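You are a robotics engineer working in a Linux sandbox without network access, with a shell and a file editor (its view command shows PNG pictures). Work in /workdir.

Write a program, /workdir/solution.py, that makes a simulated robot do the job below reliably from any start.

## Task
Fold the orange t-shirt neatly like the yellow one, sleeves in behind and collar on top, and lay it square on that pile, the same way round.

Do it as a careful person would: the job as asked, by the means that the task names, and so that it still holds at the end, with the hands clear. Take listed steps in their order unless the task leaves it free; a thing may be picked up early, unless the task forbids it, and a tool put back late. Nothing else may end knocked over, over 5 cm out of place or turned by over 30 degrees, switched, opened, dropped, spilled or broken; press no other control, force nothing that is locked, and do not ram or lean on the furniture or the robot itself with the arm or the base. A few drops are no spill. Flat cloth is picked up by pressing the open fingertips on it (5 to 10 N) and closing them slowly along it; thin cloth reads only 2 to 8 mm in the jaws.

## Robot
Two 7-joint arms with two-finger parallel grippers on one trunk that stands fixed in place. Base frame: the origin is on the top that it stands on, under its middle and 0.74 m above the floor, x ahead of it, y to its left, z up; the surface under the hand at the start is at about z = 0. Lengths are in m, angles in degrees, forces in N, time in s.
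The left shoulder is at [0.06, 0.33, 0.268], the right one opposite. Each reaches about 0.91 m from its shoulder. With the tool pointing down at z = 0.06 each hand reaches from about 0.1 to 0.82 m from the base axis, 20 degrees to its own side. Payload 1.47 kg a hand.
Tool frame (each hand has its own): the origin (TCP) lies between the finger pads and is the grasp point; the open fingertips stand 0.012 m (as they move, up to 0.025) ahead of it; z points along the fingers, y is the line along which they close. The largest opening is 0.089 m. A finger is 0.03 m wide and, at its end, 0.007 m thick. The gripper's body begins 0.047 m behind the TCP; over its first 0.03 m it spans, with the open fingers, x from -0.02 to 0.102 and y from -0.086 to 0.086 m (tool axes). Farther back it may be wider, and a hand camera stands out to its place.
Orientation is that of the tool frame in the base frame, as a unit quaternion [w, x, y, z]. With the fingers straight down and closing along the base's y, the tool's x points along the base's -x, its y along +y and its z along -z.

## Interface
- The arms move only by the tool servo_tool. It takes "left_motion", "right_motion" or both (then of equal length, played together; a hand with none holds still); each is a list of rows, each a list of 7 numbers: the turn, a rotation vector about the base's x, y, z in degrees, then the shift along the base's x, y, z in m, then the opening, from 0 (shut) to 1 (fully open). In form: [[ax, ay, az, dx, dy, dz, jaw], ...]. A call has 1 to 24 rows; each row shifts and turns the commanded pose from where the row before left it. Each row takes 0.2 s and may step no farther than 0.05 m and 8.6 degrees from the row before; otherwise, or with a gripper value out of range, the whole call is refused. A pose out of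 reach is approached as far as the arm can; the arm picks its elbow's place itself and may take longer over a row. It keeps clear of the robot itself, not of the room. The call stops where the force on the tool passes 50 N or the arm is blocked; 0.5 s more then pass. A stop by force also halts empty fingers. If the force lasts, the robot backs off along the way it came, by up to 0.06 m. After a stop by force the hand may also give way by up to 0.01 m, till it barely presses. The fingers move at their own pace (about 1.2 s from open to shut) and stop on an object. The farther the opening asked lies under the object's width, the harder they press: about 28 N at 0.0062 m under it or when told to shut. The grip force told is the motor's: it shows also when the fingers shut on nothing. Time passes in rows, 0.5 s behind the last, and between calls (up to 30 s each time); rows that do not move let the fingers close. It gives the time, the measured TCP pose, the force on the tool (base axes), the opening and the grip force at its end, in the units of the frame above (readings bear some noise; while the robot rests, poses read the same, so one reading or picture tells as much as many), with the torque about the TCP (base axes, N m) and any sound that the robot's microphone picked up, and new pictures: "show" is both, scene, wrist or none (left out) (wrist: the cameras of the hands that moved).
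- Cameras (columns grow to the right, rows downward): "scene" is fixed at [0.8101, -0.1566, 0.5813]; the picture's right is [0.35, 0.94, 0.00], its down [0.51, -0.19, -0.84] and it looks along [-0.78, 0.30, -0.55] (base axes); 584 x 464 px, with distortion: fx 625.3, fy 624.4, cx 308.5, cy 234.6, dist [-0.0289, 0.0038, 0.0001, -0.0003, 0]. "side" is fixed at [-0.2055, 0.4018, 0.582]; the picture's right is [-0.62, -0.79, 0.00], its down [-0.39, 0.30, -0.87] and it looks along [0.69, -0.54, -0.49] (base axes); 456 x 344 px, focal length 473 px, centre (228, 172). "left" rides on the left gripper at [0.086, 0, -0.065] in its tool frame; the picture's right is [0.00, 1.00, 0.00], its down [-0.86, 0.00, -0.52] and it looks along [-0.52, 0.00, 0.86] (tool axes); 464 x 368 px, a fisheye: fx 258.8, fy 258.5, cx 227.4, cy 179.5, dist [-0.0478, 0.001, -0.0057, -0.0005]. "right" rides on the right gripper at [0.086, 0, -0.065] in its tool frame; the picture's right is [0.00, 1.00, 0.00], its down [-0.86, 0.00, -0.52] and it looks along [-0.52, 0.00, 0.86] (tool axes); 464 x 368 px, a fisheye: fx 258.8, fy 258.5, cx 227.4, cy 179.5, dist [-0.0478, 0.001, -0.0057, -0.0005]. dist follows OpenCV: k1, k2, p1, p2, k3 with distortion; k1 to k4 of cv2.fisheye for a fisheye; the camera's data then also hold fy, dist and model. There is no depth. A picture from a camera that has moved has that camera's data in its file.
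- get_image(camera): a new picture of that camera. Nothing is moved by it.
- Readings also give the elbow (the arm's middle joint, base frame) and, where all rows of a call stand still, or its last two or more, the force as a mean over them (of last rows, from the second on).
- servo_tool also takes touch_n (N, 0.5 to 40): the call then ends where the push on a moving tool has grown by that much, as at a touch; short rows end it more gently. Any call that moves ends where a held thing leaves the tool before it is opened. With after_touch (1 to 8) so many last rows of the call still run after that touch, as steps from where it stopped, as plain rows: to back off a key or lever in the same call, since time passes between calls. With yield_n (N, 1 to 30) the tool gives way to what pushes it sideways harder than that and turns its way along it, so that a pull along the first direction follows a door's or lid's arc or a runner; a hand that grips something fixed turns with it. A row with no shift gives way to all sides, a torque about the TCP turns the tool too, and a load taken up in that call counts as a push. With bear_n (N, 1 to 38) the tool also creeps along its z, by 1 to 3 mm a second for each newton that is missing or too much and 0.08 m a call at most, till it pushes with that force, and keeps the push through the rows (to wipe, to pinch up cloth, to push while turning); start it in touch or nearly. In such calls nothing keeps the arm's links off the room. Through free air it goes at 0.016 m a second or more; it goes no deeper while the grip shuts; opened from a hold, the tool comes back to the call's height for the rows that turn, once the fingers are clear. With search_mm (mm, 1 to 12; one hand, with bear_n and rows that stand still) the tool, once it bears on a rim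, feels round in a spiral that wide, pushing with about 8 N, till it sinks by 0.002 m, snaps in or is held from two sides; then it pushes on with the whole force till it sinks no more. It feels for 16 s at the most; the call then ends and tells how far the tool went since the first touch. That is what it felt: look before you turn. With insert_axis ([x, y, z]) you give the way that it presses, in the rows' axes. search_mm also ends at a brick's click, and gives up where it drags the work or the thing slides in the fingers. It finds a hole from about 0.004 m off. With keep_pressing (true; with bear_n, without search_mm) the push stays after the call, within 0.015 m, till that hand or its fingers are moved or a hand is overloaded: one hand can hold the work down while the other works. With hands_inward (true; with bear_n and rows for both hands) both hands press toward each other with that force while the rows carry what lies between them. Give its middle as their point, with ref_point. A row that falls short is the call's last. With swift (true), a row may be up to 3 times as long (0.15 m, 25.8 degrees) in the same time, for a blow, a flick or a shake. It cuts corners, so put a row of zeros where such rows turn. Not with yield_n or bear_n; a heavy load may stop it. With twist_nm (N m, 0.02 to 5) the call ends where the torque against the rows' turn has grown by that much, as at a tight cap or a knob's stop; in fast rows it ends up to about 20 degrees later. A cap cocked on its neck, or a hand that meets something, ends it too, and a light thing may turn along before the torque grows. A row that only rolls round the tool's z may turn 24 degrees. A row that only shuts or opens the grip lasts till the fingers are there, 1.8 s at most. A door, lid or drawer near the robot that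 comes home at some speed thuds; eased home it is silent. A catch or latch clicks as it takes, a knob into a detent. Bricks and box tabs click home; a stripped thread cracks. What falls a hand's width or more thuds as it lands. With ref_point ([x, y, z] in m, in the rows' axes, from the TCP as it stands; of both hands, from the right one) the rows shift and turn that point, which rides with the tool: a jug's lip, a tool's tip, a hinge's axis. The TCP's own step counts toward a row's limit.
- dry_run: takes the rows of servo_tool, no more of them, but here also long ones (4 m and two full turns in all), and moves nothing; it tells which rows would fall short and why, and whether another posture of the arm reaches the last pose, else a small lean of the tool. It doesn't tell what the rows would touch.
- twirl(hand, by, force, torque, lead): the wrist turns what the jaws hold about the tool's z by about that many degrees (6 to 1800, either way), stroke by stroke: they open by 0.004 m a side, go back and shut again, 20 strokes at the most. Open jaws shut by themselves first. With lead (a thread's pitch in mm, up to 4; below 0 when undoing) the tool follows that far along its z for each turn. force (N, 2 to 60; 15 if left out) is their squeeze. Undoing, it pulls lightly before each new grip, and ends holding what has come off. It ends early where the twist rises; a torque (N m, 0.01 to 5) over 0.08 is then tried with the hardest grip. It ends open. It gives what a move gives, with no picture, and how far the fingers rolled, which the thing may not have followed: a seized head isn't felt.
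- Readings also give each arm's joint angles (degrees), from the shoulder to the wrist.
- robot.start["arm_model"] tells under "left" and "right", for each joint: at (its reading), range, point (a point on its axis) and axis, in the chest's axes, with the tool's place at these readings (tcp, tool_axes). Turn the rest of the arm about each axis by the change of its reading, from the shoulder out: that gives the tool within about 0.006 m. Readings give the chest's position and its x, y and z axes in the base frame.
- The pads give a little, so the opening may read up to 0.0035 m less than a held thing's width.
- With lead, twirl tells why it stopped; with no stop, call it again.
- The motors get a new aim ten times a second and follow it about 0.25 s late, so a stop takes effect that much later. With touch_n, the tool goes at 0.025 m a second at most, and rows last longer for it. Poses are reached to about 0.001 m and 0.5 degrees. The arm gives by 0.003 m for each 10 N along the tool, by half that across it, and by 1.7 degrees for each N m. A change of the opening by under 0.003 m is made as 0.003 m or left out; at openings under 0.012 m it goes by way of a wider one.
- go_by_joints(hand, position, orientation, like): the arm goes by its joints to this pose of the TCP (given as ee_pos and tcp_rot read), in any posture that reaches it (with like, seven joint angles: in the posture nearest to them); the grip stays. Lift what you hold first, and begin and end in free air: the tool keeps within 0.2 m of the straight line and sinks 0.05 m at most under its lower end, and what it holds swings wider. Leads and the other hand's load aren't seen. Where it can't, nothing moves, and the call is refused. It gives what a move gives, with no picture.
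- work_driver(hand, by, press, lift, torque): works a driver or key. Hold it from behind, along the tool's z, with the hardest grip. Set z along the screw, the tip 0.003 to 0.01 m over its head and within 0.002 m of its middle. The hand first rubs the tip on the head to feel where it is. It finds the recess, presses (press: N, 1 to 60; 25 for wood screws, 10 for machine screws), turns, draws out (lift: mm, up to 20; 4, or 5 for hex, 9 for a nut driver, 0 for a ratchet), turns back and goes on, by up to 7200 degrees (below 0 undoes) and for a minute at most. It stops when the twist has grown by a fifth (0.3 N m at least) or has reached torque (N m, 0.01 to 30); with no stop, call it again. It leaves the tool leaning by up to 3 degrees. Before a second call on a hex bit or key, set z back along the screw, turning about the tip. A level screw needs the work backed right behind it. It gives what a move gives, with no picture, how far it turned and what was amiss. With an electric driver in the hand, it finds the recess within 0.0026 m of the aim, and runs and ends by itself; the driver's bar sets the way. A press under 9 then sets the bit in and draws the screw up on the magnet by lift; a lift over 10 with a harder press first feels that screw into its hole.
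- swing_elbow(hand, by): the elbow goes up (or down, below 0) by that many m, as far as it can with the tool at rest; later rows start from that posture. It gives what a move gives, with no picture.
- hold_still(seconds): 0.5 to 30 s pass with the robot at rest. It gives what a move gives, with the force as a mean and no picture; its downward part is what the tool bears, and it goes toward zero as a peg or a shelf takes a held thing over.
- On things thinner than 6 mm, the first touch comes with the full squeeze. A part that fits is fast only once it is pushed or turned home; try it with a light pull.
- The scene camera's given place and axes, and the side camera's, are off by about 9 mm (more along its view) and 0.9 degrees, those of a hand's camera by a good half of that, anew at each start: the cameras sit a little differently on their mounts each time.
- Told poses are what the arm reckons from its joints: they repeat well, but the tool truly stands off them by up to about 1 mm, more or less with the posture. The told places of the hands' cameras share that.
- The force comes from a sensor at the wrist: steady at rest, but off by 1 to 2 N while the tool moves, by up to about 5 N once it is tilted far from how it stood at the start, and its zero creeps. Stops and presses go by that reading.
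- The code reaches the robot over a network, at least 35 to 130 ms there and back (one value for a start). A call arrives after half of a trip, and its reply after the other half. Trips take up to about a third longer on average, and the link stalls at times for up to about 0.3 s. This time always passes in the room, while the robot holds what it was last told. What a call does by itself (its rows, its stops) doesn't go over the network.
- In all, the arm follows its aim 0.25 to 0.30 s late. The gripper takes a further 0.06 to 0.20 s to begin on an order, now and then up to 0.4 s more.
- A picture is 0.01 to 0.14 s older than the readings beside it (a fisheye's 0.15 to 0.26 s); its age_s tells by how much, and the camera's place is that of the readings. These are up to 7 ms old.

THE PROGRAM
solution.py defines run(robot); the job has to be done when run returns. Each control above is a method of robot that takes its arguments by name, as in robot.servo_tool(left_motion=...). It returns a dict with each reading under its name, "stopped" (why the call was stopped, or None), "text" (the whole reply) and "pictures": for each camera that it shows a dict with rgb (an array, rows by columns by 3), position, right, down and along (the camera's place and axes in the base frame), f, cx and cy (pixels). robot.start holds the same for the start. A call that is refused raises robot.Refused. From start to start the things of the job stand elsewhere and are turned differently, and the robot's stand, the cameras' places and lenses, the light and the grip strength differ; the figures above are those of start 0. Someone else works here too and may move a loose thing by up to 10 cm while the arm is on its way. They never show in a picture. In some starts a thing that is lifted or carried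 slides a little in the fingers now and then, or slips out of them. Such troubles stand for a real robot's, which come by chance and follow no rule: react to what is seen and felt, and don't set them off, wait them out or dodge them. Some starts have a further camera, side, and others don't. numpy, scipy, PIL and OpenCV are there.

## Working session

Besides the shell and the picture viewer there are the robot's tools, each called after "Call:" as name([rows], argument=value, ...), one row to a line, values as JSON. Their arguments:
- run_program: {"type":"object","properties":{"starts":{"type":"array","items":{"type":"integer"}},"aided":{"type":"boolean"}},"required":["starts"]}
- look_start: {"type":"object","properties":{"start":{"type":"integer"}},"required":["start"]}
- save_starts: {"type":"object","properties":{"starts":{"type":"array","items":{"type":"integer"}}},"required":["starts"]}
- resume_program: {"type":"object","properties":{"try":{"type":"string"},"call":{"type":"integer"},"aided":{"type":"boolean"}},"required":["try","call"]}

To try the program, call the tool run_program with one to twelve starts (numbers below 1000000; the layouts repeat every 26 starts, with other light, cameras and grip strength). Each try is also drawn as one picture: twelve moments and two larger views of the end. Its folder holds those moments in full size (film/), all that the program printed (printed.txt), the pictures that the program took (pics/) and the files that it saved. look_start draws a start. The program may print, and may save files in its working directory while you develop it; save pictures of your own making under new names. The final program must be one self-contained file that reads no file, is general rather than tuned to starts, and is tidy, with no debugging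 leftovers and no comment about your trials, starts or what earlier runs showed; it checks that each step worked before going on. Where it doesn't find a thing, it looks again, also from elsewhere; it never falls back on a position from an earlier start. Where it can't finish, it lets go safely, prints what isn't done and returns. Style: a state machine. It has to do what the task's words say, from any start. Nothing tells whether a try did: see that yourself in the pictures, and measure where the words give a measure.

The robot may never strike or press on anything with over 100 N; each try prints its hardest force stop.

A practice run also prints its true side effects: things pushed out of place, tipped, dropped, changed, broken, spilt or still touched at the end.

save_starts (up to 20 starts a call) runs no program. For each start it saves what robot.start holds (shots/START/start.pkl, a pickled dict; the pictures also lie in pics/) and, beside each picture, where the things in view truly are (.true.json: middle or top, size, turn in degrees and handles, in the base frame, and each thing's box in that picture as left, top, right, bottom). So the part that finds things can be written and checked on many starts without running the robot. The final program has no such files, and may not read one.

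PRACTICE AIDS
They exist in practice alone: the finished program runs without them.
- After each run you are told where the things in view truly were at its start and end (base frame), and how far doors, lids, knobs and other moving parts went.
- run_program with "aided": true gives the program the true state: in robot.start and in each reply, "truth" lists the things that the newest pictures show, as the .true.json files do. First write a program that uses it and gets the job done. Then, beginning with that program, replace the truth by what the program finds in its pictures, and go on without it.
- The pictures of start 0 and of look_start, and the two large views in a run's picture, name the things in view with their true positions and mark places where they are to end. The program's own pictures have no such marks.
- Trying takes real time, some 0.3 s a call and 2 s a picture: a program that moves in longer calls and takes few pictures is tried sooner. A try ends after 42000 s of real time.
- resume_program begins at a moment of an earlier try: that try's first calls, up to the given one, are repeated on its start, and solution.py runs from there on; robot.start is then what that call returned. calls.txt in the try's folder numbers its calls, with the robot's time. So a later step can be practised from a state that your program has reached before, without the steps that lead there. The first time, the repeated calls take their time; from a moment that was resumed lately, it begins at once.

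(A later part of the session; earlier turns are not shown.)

View /workdir/view/a.png

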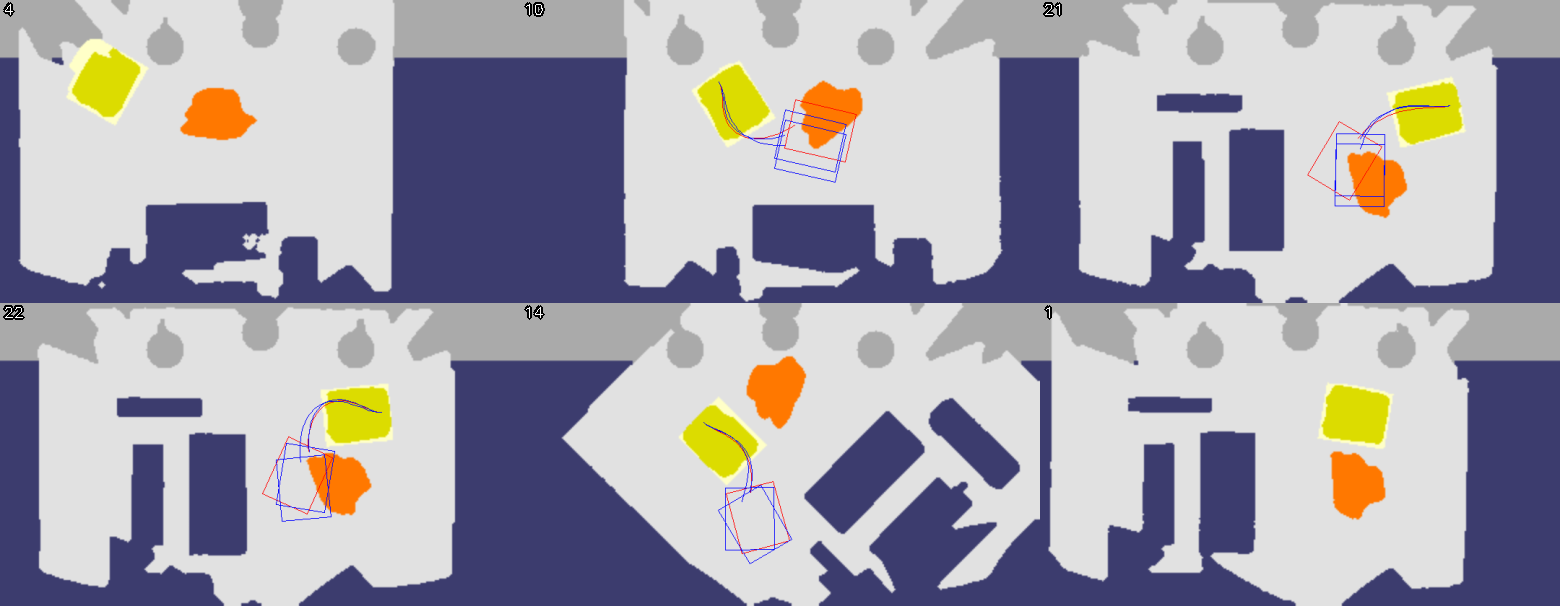

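```bash
cd /workdir && ls src tools && wc -l src/*
```

```text
src:
0_dev.py
1_geometry.py
2_model.py
3_arms.py
4_sight.py
5_shirt.py
6_plan.py
7_eyes.py
8_hands.py
9_job.py

tools:
allrooms.py
bands.py
brief.sh
build.py
chain.py
counts.py
crop.py
decide.py
digest.sh
ed.py
edges.py
hangs.py
layouts.py
lib.py
looks.py
mock.py
mocks.sh
pics.py
pinches.py
replan.py
res.py
sheet.py
show.sh
story.py
terms.py
why.py
world.py
zoom.py
    64 src/0_dev.py
    90 src/1_geometry.py
   270 src/2_model.py
   231 src/3_arms.py
   200 src/4_sight.py
   215 src/5_shirt.py
   386 src/6_plan.py
    97 src/7_eyes.py
   245 src/8_hands.py
   413 src/9_job.py
  2211 total
```

```bash
cd /workdir && cat src/6_plan*
```

```text
# -------------------------------------------------------------------------------------- planning

PINCH_Z, TOW_Z, LAY_Z = 0.03, 0.037, 0.04
EDGE_INSET = 0.005  # of a grip from the cloth's edge; a deeper one leaves the edge turned over
PACKET_INSET = 0.016  # of a grip that is to catch all layers of a folded piece
CORNER_HALF = 0.066  # half the distance of the hands on the corners of the folded shirt
TURNS = list(itertools.product((1, 0, -1), (0, 1, 2)))
HOLDS = list(itertools.product((1, -1), TURNS))
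CLOSE_HOLDS = [hold for hold in HOLDS if hold[1] != (0, 1)]  # side by side, the cameras cannot both be inward
# The ways to hang the shirt: where on the pattern the left hand lets go of it, the way along the pattern in
# which the hands lay it out, and how far it hangs down. A blind hold is reckoned as one near the top.
HANGS = {"hem": ((0.14, 0.017), -1, 0.42), "blind": ((0.125, 0.355), 1, 0.36)}
GRIPS = {"hem": "hem", "edge": "hem", "shoulders": "blind", "tips": "blind"}  # as which way each grip is reckoned
HANG_COST, ONE_HAND_COST, OVER_PILE_COST, TOW_COST, HAUL_COST = 4.0, 10.0, 12.0, 14.0, 25.0
LATTICE = np.array([0.025, 0.025, 15.0])  # the steps between the frames that are weighed
PACKET_LENGTH = 0.215
LANDING_DRIFT = (0.004, 0.002)  # across and along; the folded shirt settles so far short of where it is aimed
PIVOT = 0.65  # a piece that is pulled by one end turns about the point at this share of its length
TIGHTEST_BEND = 28.0  # over the square of its length: the turn per metre that such a piece can follow
HANG_CARE, FLAP_CARE, PACKET_CARE = 0.3, 1.5, 6.0
FLAP_GRIPS = np.array([(0.15, 0.018), (0.19, 0.295)])  # at the corner of the hem and at the end of the sleeve
DEEPER, DEEP_COST = 0.04, 14.0  # where there is no room at an end of the cloth, it is taken so much farther in
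BODY_RIM = np.array([(side * a, b) for side in (1, -1) for a, b in
                     [(0.05, 0.425), (0.13, 0.385), *itertools.product((0.05, BODY_HALF), np.arange(0, 0.36, 0.06))]])
HEM_RIM = BODY_RIM[BODY_RIM[:, 1] < 0.1]
SLEEVE_RIM = np.array([(0.2, 0.24), (0.21, 0.29), (0.19, 0.35), (-0.2, 0.24), (-0.21, 0.29), (-0.19, 0.35)])


def plain_cost(room, poses, care):
    """The burden of poses as they are; hopeless ones are not worked out."""
    out, line = poses[..., :2] - SHOULDERS[:, :2], poses[..., 0, :2] - poses[..., 1, :2]
    turns = poses[..., 3] - bearing(out)
    low, high = np.array(WRIST_RANGE).T
    hopeful = ((turns > low) & (turns < high) & (norm(out) < 0.9)).all((0, -1)) & (line[..., 1] > -0.77 * norm(line)).all(0)
    costs = np.full(poses.shape[:-2], np.inf)
    if hopeful.any():
        costs[:, hopeful] = burden(room, poses[:, hopeful], care)
    return costs


def least_cost(room, ways, levels, care, extras=0.0):
    """For each case, the worst burden on the best way. The poses are given by ways, stages and cases.

    Where every way is blocked, the hands are twisted and leant to see whether that frees one.
    """
    poses = np.swapaxes(ways, 0, 1)
    costs = plain_cost(room, poses, care)
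    totals = costs.max(0) + extras
    doubtful = (totals.min(0) >= BLOCKED) & np.isfinite(totals) & (np.asarray(extras) < BLOCKED)
    for cost, stage, level in zip(costs, poses, levels):
        rows = doubtful & (cost >= BLOCKED)
        if rows.any():
            cost[rows] = 2 + np.concatenate([relieved(room, part, level, care) for part in portions(stage[rows], 200)])
            doubtful &= cost < BLOCKED
    return np.minimum((costs.max(0) + extras).min(0), 9 * BLOCKED)


def lone_strains(room, frames, level, ground=0.0):
    """The strain of either hand, either way round, on the ground at these frames, its jaws closing along them."""
    xy, closing, costs = frames[:, :2], frames[:, 2], []
    for hand, turn in itertools.product((0, 1), (90, -90)):
        poses = stance(hand, xy, ground + LAY_Z - 0.01 * level, wrist_yaw(hand, xy, closing + turn), 0.0, level)
        cost = arm_strain(room, hand, poses)[0]
        rows = (cost >= BLOCKED) & (norm(xy - SHOULDERS[hand, :2]) < 0.9)
        if rows.any():
            cost[rows] = 2 + np.concatenate([leanings(room, hand, part, level)[0].min(1) for part in portions(poses[rows], 200)])
        costs.append(cost)
    return np.stack(costs, -1)


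def roughly(cost_of, frames):
    """The costs of frames; if they are many, those of the nearest points of the lattice."""
    if len(frames) < 200:
        return cost_of(frames)
    cells = np.round(frames / LATTICE)
    cells[:, 2] %= 360 / LATTICE[2]
    cells, back = np.unique(cells, axis=0, return_inverse=True)
    return cost_of(cells * LATTICE)[back.ravel()]


def tow_courses(length):
    """Courses of frames, seen from the first, through which a folded piece follows as its near end is pulled."""
    bends = [*itertools.product((-1, 0, 1), repeat=2), (0.5, 0.5), (-0.5, -0.5)]
    for travel, bend in itertools.product((0.06, 0.12, 0.2, 0.3), bends):
        turns = np.r_[0, np.cumsum(np.repeat(bend, 4))] / 8 * min(TIGHTEST_BEND * travel / length ** 2, 110)
        pivots = np.r_[[[0, 0]], np.cumsum(heading((turns[1:] + turns[:-1]) / 2), 0)] * -travel / 8
        yield np.c_[pivots + PIVOT * length * (heading(0) - heading(turns)), turns]


def haul_courses(starts, end, count=25):
    """The frames through which the halved shirt, pulled by its folded edge, gets to a frame and arrives straight."""
    starts, lever = np.atleast_2d(starts), PIVOT * PACKET_LENGTH
    first, last = on_table(starts, 0, lever), on_table(end, 0, lever)
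    span = norm(last - first)[:, None] * (1 + (wrap(starts[:, 2:] - end[2]) / 200) ** 2)
    knots = [first, first - 0.3 * span * heading(starts[:, 2]), *(last + back * span * heading(end[2]) for back in (0.45, 0.2, 0))]
    curve, times = interpolate.BPoly(np.array(knots)[:, None], (0, 1)), np.linspace(0, 1, count)
    directions = wrap(bearing(-curve(times, 1)), starts[:, 2])
    return np.dstack([curve(times) - lever * heading(directions), directions]).swapaxes(0, 1)


def sharpness(courses):
    """The sharpest bend of each haul, as a share of what the shirt can follow."""
    travels = norm(np.diff(on_table(courses, 0, PIVOT * PACKET_LENGTH), axis=1))
    return (abs(np.diff(courses[..., 2])) / travels).max(1) * PACKET_LENGTH ** 2 / TIGHTEST_BEND


def rim_of(length):
    """Places along the sides of a folded piece, across and along."""
    return np.array(list(itertools.product((-0.085, 0.085), np.linspace(0, length, 5))))


def placed(frames, course):
    """A course that is seen from its first frame, begun at each of these frames."""
    frames = frames[:, None]
    return np.dstack([on_table(frames, course[:, 1], course[:, 0]), frames[..., 2] + course[:, 2]])


def towing(frames):
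    """Rows of x, y, z and direction for a hand that pulls a folded piece over the table through these frames."""
    return np.c_[on_table(frames, 0, PACKET_INSET), np.full(len(frames), TOW_Z), frames[:, 2]]


def alike(frames, frame, distance, angle):
    return (norm(frames[:, :2] - frame[:2]) < distance) & (abs(wrap(frames[:, 2] - frame[2])) < angle)


def pair_on(frames, across, along, z):
    """The pair poses with the left hand at this place in the frames and the right hand opposite."""
    return pair_at(on_table(frames, across, along), on_table(frames, -across, along), z)


def landing(frames, top, left_side, half=CORNER_HALF):
    """The course of pair poses that draws the hanging, folded shirt over the collar's end into these frames."""
    beyond = PACKET_LENGTH + 0.051
    places = np.r_[[(beyond, PACKET_LENGTH + 0.041)], between((beyond, PACKET_LENGTH + 0.026), (0.062, 0.042), 9), [(0.029, 0.032)]]
    aims = np.concatenate([on_table(frames, *LANDING_DRIFT), frames[..., 2:]], -1)
    return np.array([pair_on(aims, left_side * half, along, max(top + z, LAY_Z)) for along, z in places])


def landing_stages(frames, top):
    """For each of the close holds, the poses that decide whether the shirt can be turned over into these frames."""
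    return [np.array([pair_stance(pairs, turns) for pairs in landing(frames, top, -side)[[-1, 0, 6]]]) for side, turns in CLOSE_HOLDS]


class Pile:
    """The pile of folded shirts. Its frame runs from the middle of the folded edge to the collar."""

    def __init__(self, box, top):
        self.frame, self.width, self.length = box.bounds()
        self.box, self.top, self.middle = box, top, on_table(self.frame, 0, self.length / 2)

    def outside(self, xy):
        """How far places lie outside the pile's outline."""
        across, along = in_frame(self.frame, xy)
        return np.maximum(abs(across) - self.width / 2, abs(along - self.length / 2) - self.length / 2)

    def hauling(self, start):
        """Rows of x, y, z and direction for a hand that pulls the halved shirt from a frame on the table onto the pile."""
        rows = towing(haul_courses(start, np.r_[on_table(self.frame, 0, 0.01), self.frame[2]])[0])
        travel = np.r_[0, np.cumsum(norm(np.diff(rows[:, :2], axis=0)))]
        edge = travel[np.argmax(self.outside(rows[:, :2]) < 0)]
        rows[:, 2] = np.interp(travel, (max(edge - 0.07, 0), max(edge - 0.03, 0.02), edge + 0.04, edge + 0.1),
                               (TOW_Z, self.top + 0.055, self.top + 0.055, self.top + 0.044))
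        return rows


class Planner:
    """Where to lay the shirt so that it can be folded there, and by which grips to get it there.

    A hold is the side of the pattern that the left hand is on as the shirt lies face down, and the turns
    of the hands. A face is 1 for face down and -1 for face up.
    """

    def __init__(self, room, pile):
        self.room, self.pile = room, pile
        lattice = np.mgrid[0.2:0.7:0.025, -0.45:0.46:0.025, 0:360:15]
        middles = lattice.reshape(3, -1).T
        frames = np.c_[middles[:, :2] - 0.21 * heading(middles[:, 2]), middles[:, 2]]
        cramped = np.minimum(self.cramped(frames), self.over_pile(frames))
        keep = np.argsort(cramped + 8 * norm(middles[:, :2] - (0.35, 0)))[:2000]
        keep = keep[cramped[keep] < BLOCKED]
        self.frames = frames[keep]

        def with_margin(costs):
            """Raise the costs of places whose neighbours are bad, as the cloth falls only roughly as planned."""
            sums = np.zeros((2, len(frames)))
            sums[0, keep], sums[1, keep] = np.minimum(costs, BLOCKED), 1
            total, count = (ndimage.uniform_filter(part.reshape(lattice.shape[1:]), 3, mode="wrap") for part in sums)
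            return costs + 0.15 * total.ravel()[keep] / count.ravel()[keep]

        self.pick, self.lay = {}, {}
        for grip, (side, turns) in itertools.product(HANGS, HOLDS):
            course = self.course(self.frames, grip, side)
            stages = [pair_stance(pairs, turns) for pairs in course[[-1, -4, 1, 12]]]
            self.lay[grip, side, turns] = cramped[keep] + least_cost(room, [stages], [0.0] * 4, HANG_CARE)
            if grip == "hem":
                stages = [pair_stance(pair_on(self.frames, side * HANGS[grip][0][0], EDGE_INSET, PINCH_Z), turns, 1.0)]
                self.pick[side, turns] = with_margin(least_cost(room, [stages], [1.0], HANG_CARE))
        self.direct = np.concatenate([least_cost(room, [stages], [0.0] * 3, PACKET_CARE)
                                      for stages in landing_stages(pile.frame[None], pile.top)])
        self.berths = self.stagings()
        self.landings = np.min([self.direct, *(costs + HAUL_COST * (self.direct.min() < BLOCKED) for costs, _ in self.berths)], 0)
        self.landings -= min(self.landings.min(), BLOCKED / 2)
        self.fold = with_margin(self.fold_cost(self.frames)) + self.cramped(self.frames) - cramped[keep]
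        self.onward, self.wear, self.shunned, self.refusals = {}, np.zeros(len(keep)), np.zeros((0, 3)), 0
        self.look_ahead()

    def stagings(self):
        """Roomy berths on the table from which one hand can haul the shirt onto the pile, each with its costs by holds."""
        room, pile, rim = self.room, self.pile, rim_of(PACKET_LENGTH)
        frames = np.mgrid[0.12:0.65:0.035, -0.42:0.43:0.035, -135:136:15].reshape(3, -1).T + (0, 0, pile.frame[2])
        frames = frames[(self.clearance(room.floor, frames, rim) > 0.025) & (pile.outside(frames[:, :2]) > 0.05)]
        courses = haul_courses(frames, pile.frame)
        gaps = self.clearance(room.bare, courses[:, ::4].reshape(-1, 3), rim).reshape(len(frames), 7).min(1)
        costs = (10 * sharpness(courses) + abs(np.diff(courses[..., 2])).sum(1) / 20 + 15 * pile.outside(frames[:, :2])
                 + tightness(gaps + 0.005, 0.03, 3) + tightness(self.clearance(room.floor, frames, rim) - 0.025, 0.04, 4))
        best = np.argsort(costs)[:900]
        best = best[(costs[best] < BLOCKED) & (sharpness(courses[best]) < 1)]
        if not len(best):
            return []
        frames = frames[best]
        pulls = np.maximum(lone_strains(room, frames, 1.0), lone_strains(room, pile.frame[None], 0.0, pile.top)).min(1)
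        by_holds = costs[best] + pulls + [4 * plain_cost(room, stages, PACKET_CARE).max(0) for stages in landing_stages(frames, 0.0)]
        return [(by_holds[:, k], frames[k]) for k in np.unique(by_holds.argmin(1)) if by_holds[:, k].min() < BLOCKED]

    def look_ahead(self):
        """Work out, for each face and place, what remains to be done if the shirt is next hung by its hem."""
        self.onward = {face: np.full(len(self.frames), 9 * BLOCKED) for face in (1, -1)}
        for _ in range(3):
            held = {hold: self.choices(*hold).min(initial=9 * BLOCKED) for hold in HOLDS}
            self.onward = {face: np.min([self.pick[side, turns] + held[side * face, turns] for side, turns in HOLDS], 0)
                           for face in (1, -1)}

    def tried(self, frame, cost=4.0):
        """Make places like this one dearer for a while, so that the job does not go round in circles."""
        self.wear = 0.9 * self.wear + cost * (2 * alike(self.frames, frame, 0.035, 10) + alike(self.frames, frame, 0.07, 25)) / 3
        self.look_ahead()

    def shun(self, frame):
        """Note that the shirt lay flat in this frame and could not be folded."""
        self.shunned = np.r_[self.shunned, [frame]]
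        self.tried(frame, 12.0)

    def accepts(self, frame):
        """Whether to fold a shirt that lies flat in this frame. With each place that is turned down, less is asked."""
        limit = min(self.fold.min() + 30 * (1 + self.refusals), 1.7 * BLOCKED)
        if not alike(self.shunned, frame, 0.02, 6).any() and self.fold_cost(frame)[0] < limit:
            return True
        self.refusals += 1
        self.tried(frame, 8.0)
        return False

    def shifts(self, frame, face):
        """Short ways to draw a shirt from this frame to where both hands can take its hem, the best first."""
        ways = on_table(self.frames, 0, 0.21) - on_table(frame, 0, 0.21)
        near = alike(self.frames, frame, 0.16, 9) & (norm(ways) > 0.03) & (self.onward[face] < self.onward[face].min() + BLOCKED)
        return ways[near][np.argsort((self.onward[face] + self.wear + 150 * norm(ways))[near])]

    def holds_for(self, room, pile):
        """Whether the pile and the other things still stand as they did for this plan."""
        near = (norm(room.grid.xy - (0.3, 0)) < 0.45) & (np.maximum(room.floor, self.room.floor) < 0.1)
        return (norm(pile.middle - self.pile.middle) < 0.01 and abs(wrap(pile.frame[2] - self.pile.frame[2])) < 5
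                and np.percentile(abs(room.floor - self.room.floor)[near], 95) < 0.02)

    @staticmethod
    def course(frames, grip, side):
        """The pair poses by which the hanging shirt is laid into these frames, from just above the table on."""
        (across, along), way, drop = HANGS[grip]
        places = np.r_[[(drop, drop + 0.04)], between((drop, drop), (0, 0), 20)]
        return np.array([pair_on(frames, side * across, along - way * back, LAY_Z + z) for back, z in places])

    def choices(self, side, turns):
        """For each place where a shirt held by its hem may be laid, face down and face up, the cost of all the rest."""
        return HANG_COST + self.wear + np.array([self.lay["hem", side, turns] + np.minimum(self.fold, self.onward[1]),
                                                 self.lay["hem", -side, turns] + self.onward[-1]])

    def blind_choices(self, turns):
        """The same for a hold on unknown places, which is taken to leave the hem trailing, either side up."""
        rests = np.array([self.onward[face] for face in (1, -1)])
        rest = np.minimum(rests, rests.min() + 20).mean(0) + rests.min(0) - rests.min()
        return HANG_COST + self.wear + np.array([self.lay["blind", side, turns] + rest for side in (1, -1)])

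    def best_places(self, costs, count=2):
        """The cheapest places that lie well apart."""
        costs = costs.copy()
        for _ in range(count if len(costs) else 0):
            best = np.argmin(costs)
            yield best
            costs[alike(self.frames, self.frames[best], 0.06, 20)] = np.inf

    def clearance(self, field, frames, rim):
        return self.room.grid.read(field, on_table(frames[:, None], *rim.T)).min(1)

    def cramped(self, frames, field=None):
        """How short of room the flat shirt is in these frames."""
        body, sleeves = (self.clearance(self.room.floor if field is None else field, frames, rim) for rim in (BODY_RIM, SLEEVE_RIM))
        return tightness(body + 0.012, 0.06, 8) + tightness(sleeves + 0.05, 0.075, 4)

    def over_pile(self, frames):
        """The same for a shirt that is only to be taken up again, and may lie on the pile but for its hem."""
        return OVER_PILE_COST + self.cramped(frames, self.room.bare) + tightness(self.clearance(self.room.low, frames, HEM_RIM), 0.06, 8)

    def fold_cost(self, frames):
        """How awkward it is to fold in both sides, to halve the shirt and to move it to the pile from these frames."""
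        frames = np.atleast_2d(frames)
        costs = np.zeros((3, len(frames))) + BLOCKED * (self.clearance(self.room.floor, frames, BODY_RIM) < -0.025)
        for cost, step in zip(costs, (self.flap_cost, lambda part: self.flap_cost(part, -1),
                                      lambda part: self.with_tows(part, BODY_LENGTH, self.strip_cost))):
            left = costs.max(0) < BLOCKED
            if left.any():
                cost[left] = step(frames[left])
        total = costs.sum(0)
        return np.where(costs.max(0) < BLOCKED, np.interp(total, (0, 60, 3 * BLOCKED), (0, 60, BLOCKED)), total)

    def tow_costs(self, frames, length, cost_of):
        """For each course and each frame, the cost of towing a piece of this length and of the rest of the job."""
        costs, ends = [], []
        for course in tow_courses(length):
            rows = placed(frames, course[::2])
            room = self.clearance(self.room.floor, rows.reshape(-1, 3), rim_of(length)).reshape(len(frames), -1)
            costs.append(TOW_COST + 10 * norm(course[-1, :2]) + abs(np.diff(course[:, 2])).sum() / 40
                         + tightness(room.min(1) - np.minimum(room[:, 0], 0) + 0.004, 0.03, 3))
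            ends.append(rows[:, -1])
        costs, ends = np.array(costs), np.array(ends)
        first = np.broadcast_to(lone_strains(self.room, frames, 1.0), (*costs.shape, 4))
        left = (costs < BLOCKED) & (first.min(-1) < BLOCKED)
        costs[~left] += BLOCKED
        if left.any():
            last = roughly(lambda part: lone_strains(self.room, part, 0.0), ends[left])
            costs[left] += np.maximum(first[left], last).min(-1) + roughly(cost_of, ends[left])
        return costs

    def with_tows(self, frames, length, cost_of):
        """The costs of going on with a piece at these frames, after towing it elsewhere if that is better."""
        costs = cost_of(frames)
        dear = costs > 2 * TOW_COST
        if dear.any():
            costs[dear] = np.minimum(costs[dear], self.tow_costs(frames[dear], length, cost_of).min(0))
        return costs

    def flap_cost(self, frames, side=1):
        picks = [on_table(frames, side * across, along) for across, along in FLAP_GRIPS]
        puts = [on_table(frames, side * (self.pile.width - across), along) for across, along in FLAP_GRIPS]
        grounds = np.c_[np.zeros(len(frames)), self.room.height(picks[1][:, None])]  # a sleeve may lie on the pile
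        ways = np.array([(pair_stance(pair_at(*picks[::order], PINCH_Z), turns, 1.0),
                          pair_stance(pair_at(*puts[::order], LAY_Z), turns)) for order, turns in HOLDS])
        ways[:, 0, ..., 2] += [grounds[:, ::order] for order, _ in HOLDS]
        singly = ONE_HAND_COST
        for (across, along), (inward, onward), ground in zip(FLAP_GRIPS, ((0, DEEPER), (DEEPER, 0)), grounds.T):
            singly += np.minimum(self.lone_flap_cost(frames, side, across, along, ground),
                                 self.lone_flap_cost(frames, side, across - inward, along + onward, ground) + DEEP_COST)
        return np.minimum(least_cost(self.room, ways, (1.0, 0.0), FLAP_CARE), singly) + 200 * grounds[:, 1]

    def lone_flap_cost(self, frames, side, across, along, ground):
        """How awkward it is for the better hand to take the cloth at this place and fold it in."""
        pick, put = (np.c_[on_table(frames, side * place, along), frames[:, 2] + 90] for place in (across, self.pile.width - across))
        return np.maximum(lone_strains(self.room, pick, 1.0, ground), lone_strains(self.room, put, 0.0)).min(-1)

    def strip_cost(self, frames):
        """How awkward it is to halve a shirt whose sides are folded in, and then to move it to the pile."""
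        costs = self.halving_cost(frames, 0.0)
        dear = costs > 2 * DEEP_COST
        if dear.any():
            costs[dear] = np.minimum(costs[dear], DEEP_COST + self.halving_cost(frames[dear], DEEPER))
        left = costs < BLOCKED
        if left.any():
            creases = np.c_[on_table(frames[left], 0, BODY_LENGTH - PACKET_LENGTH), frames[left, 2]]
            costs[left] += self.with_tows(creases, PACKET_LENGTH, self.packet_cost)
        return costs

    def halving_cost(self, frames, deeper):
        stages = ((0.008 + deeper, LAY_Z, 1.0), (0.37 - deeper, LAY_Z, 0.0), (0.19, 0.14, 0.5))
        ways = [[pair_stance(pair_on(frames, side * CORNER_HALF, along, z), turns, level) for along, z, level in stages]
                for side, turns in CLOSE_HOLDS]
        return least_cost(self.room, ways, [level for *_, level in stages], PACKET_CARE / 2)

    def packet_cost(self, frames):
        """How awkward it is to move the halved shirt to the pile."""
        return self.pick_cost(frames, self.landings)

    def pick_cost(self, frames, onward):
        """The cost of taking the halved shirt up by the best of the close holds, each with its cost to follow."""
        ways = [[pair_stance(pair_on(frames, side * CORNER_HALF, PACKET_INSET, LAY_Z), turns, 1.0)] for side, turns in CLOSE_HOLDS]
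        return least_cost(self.room, ways, (1.0,), PACKET_CARE, onward[:, None])
```

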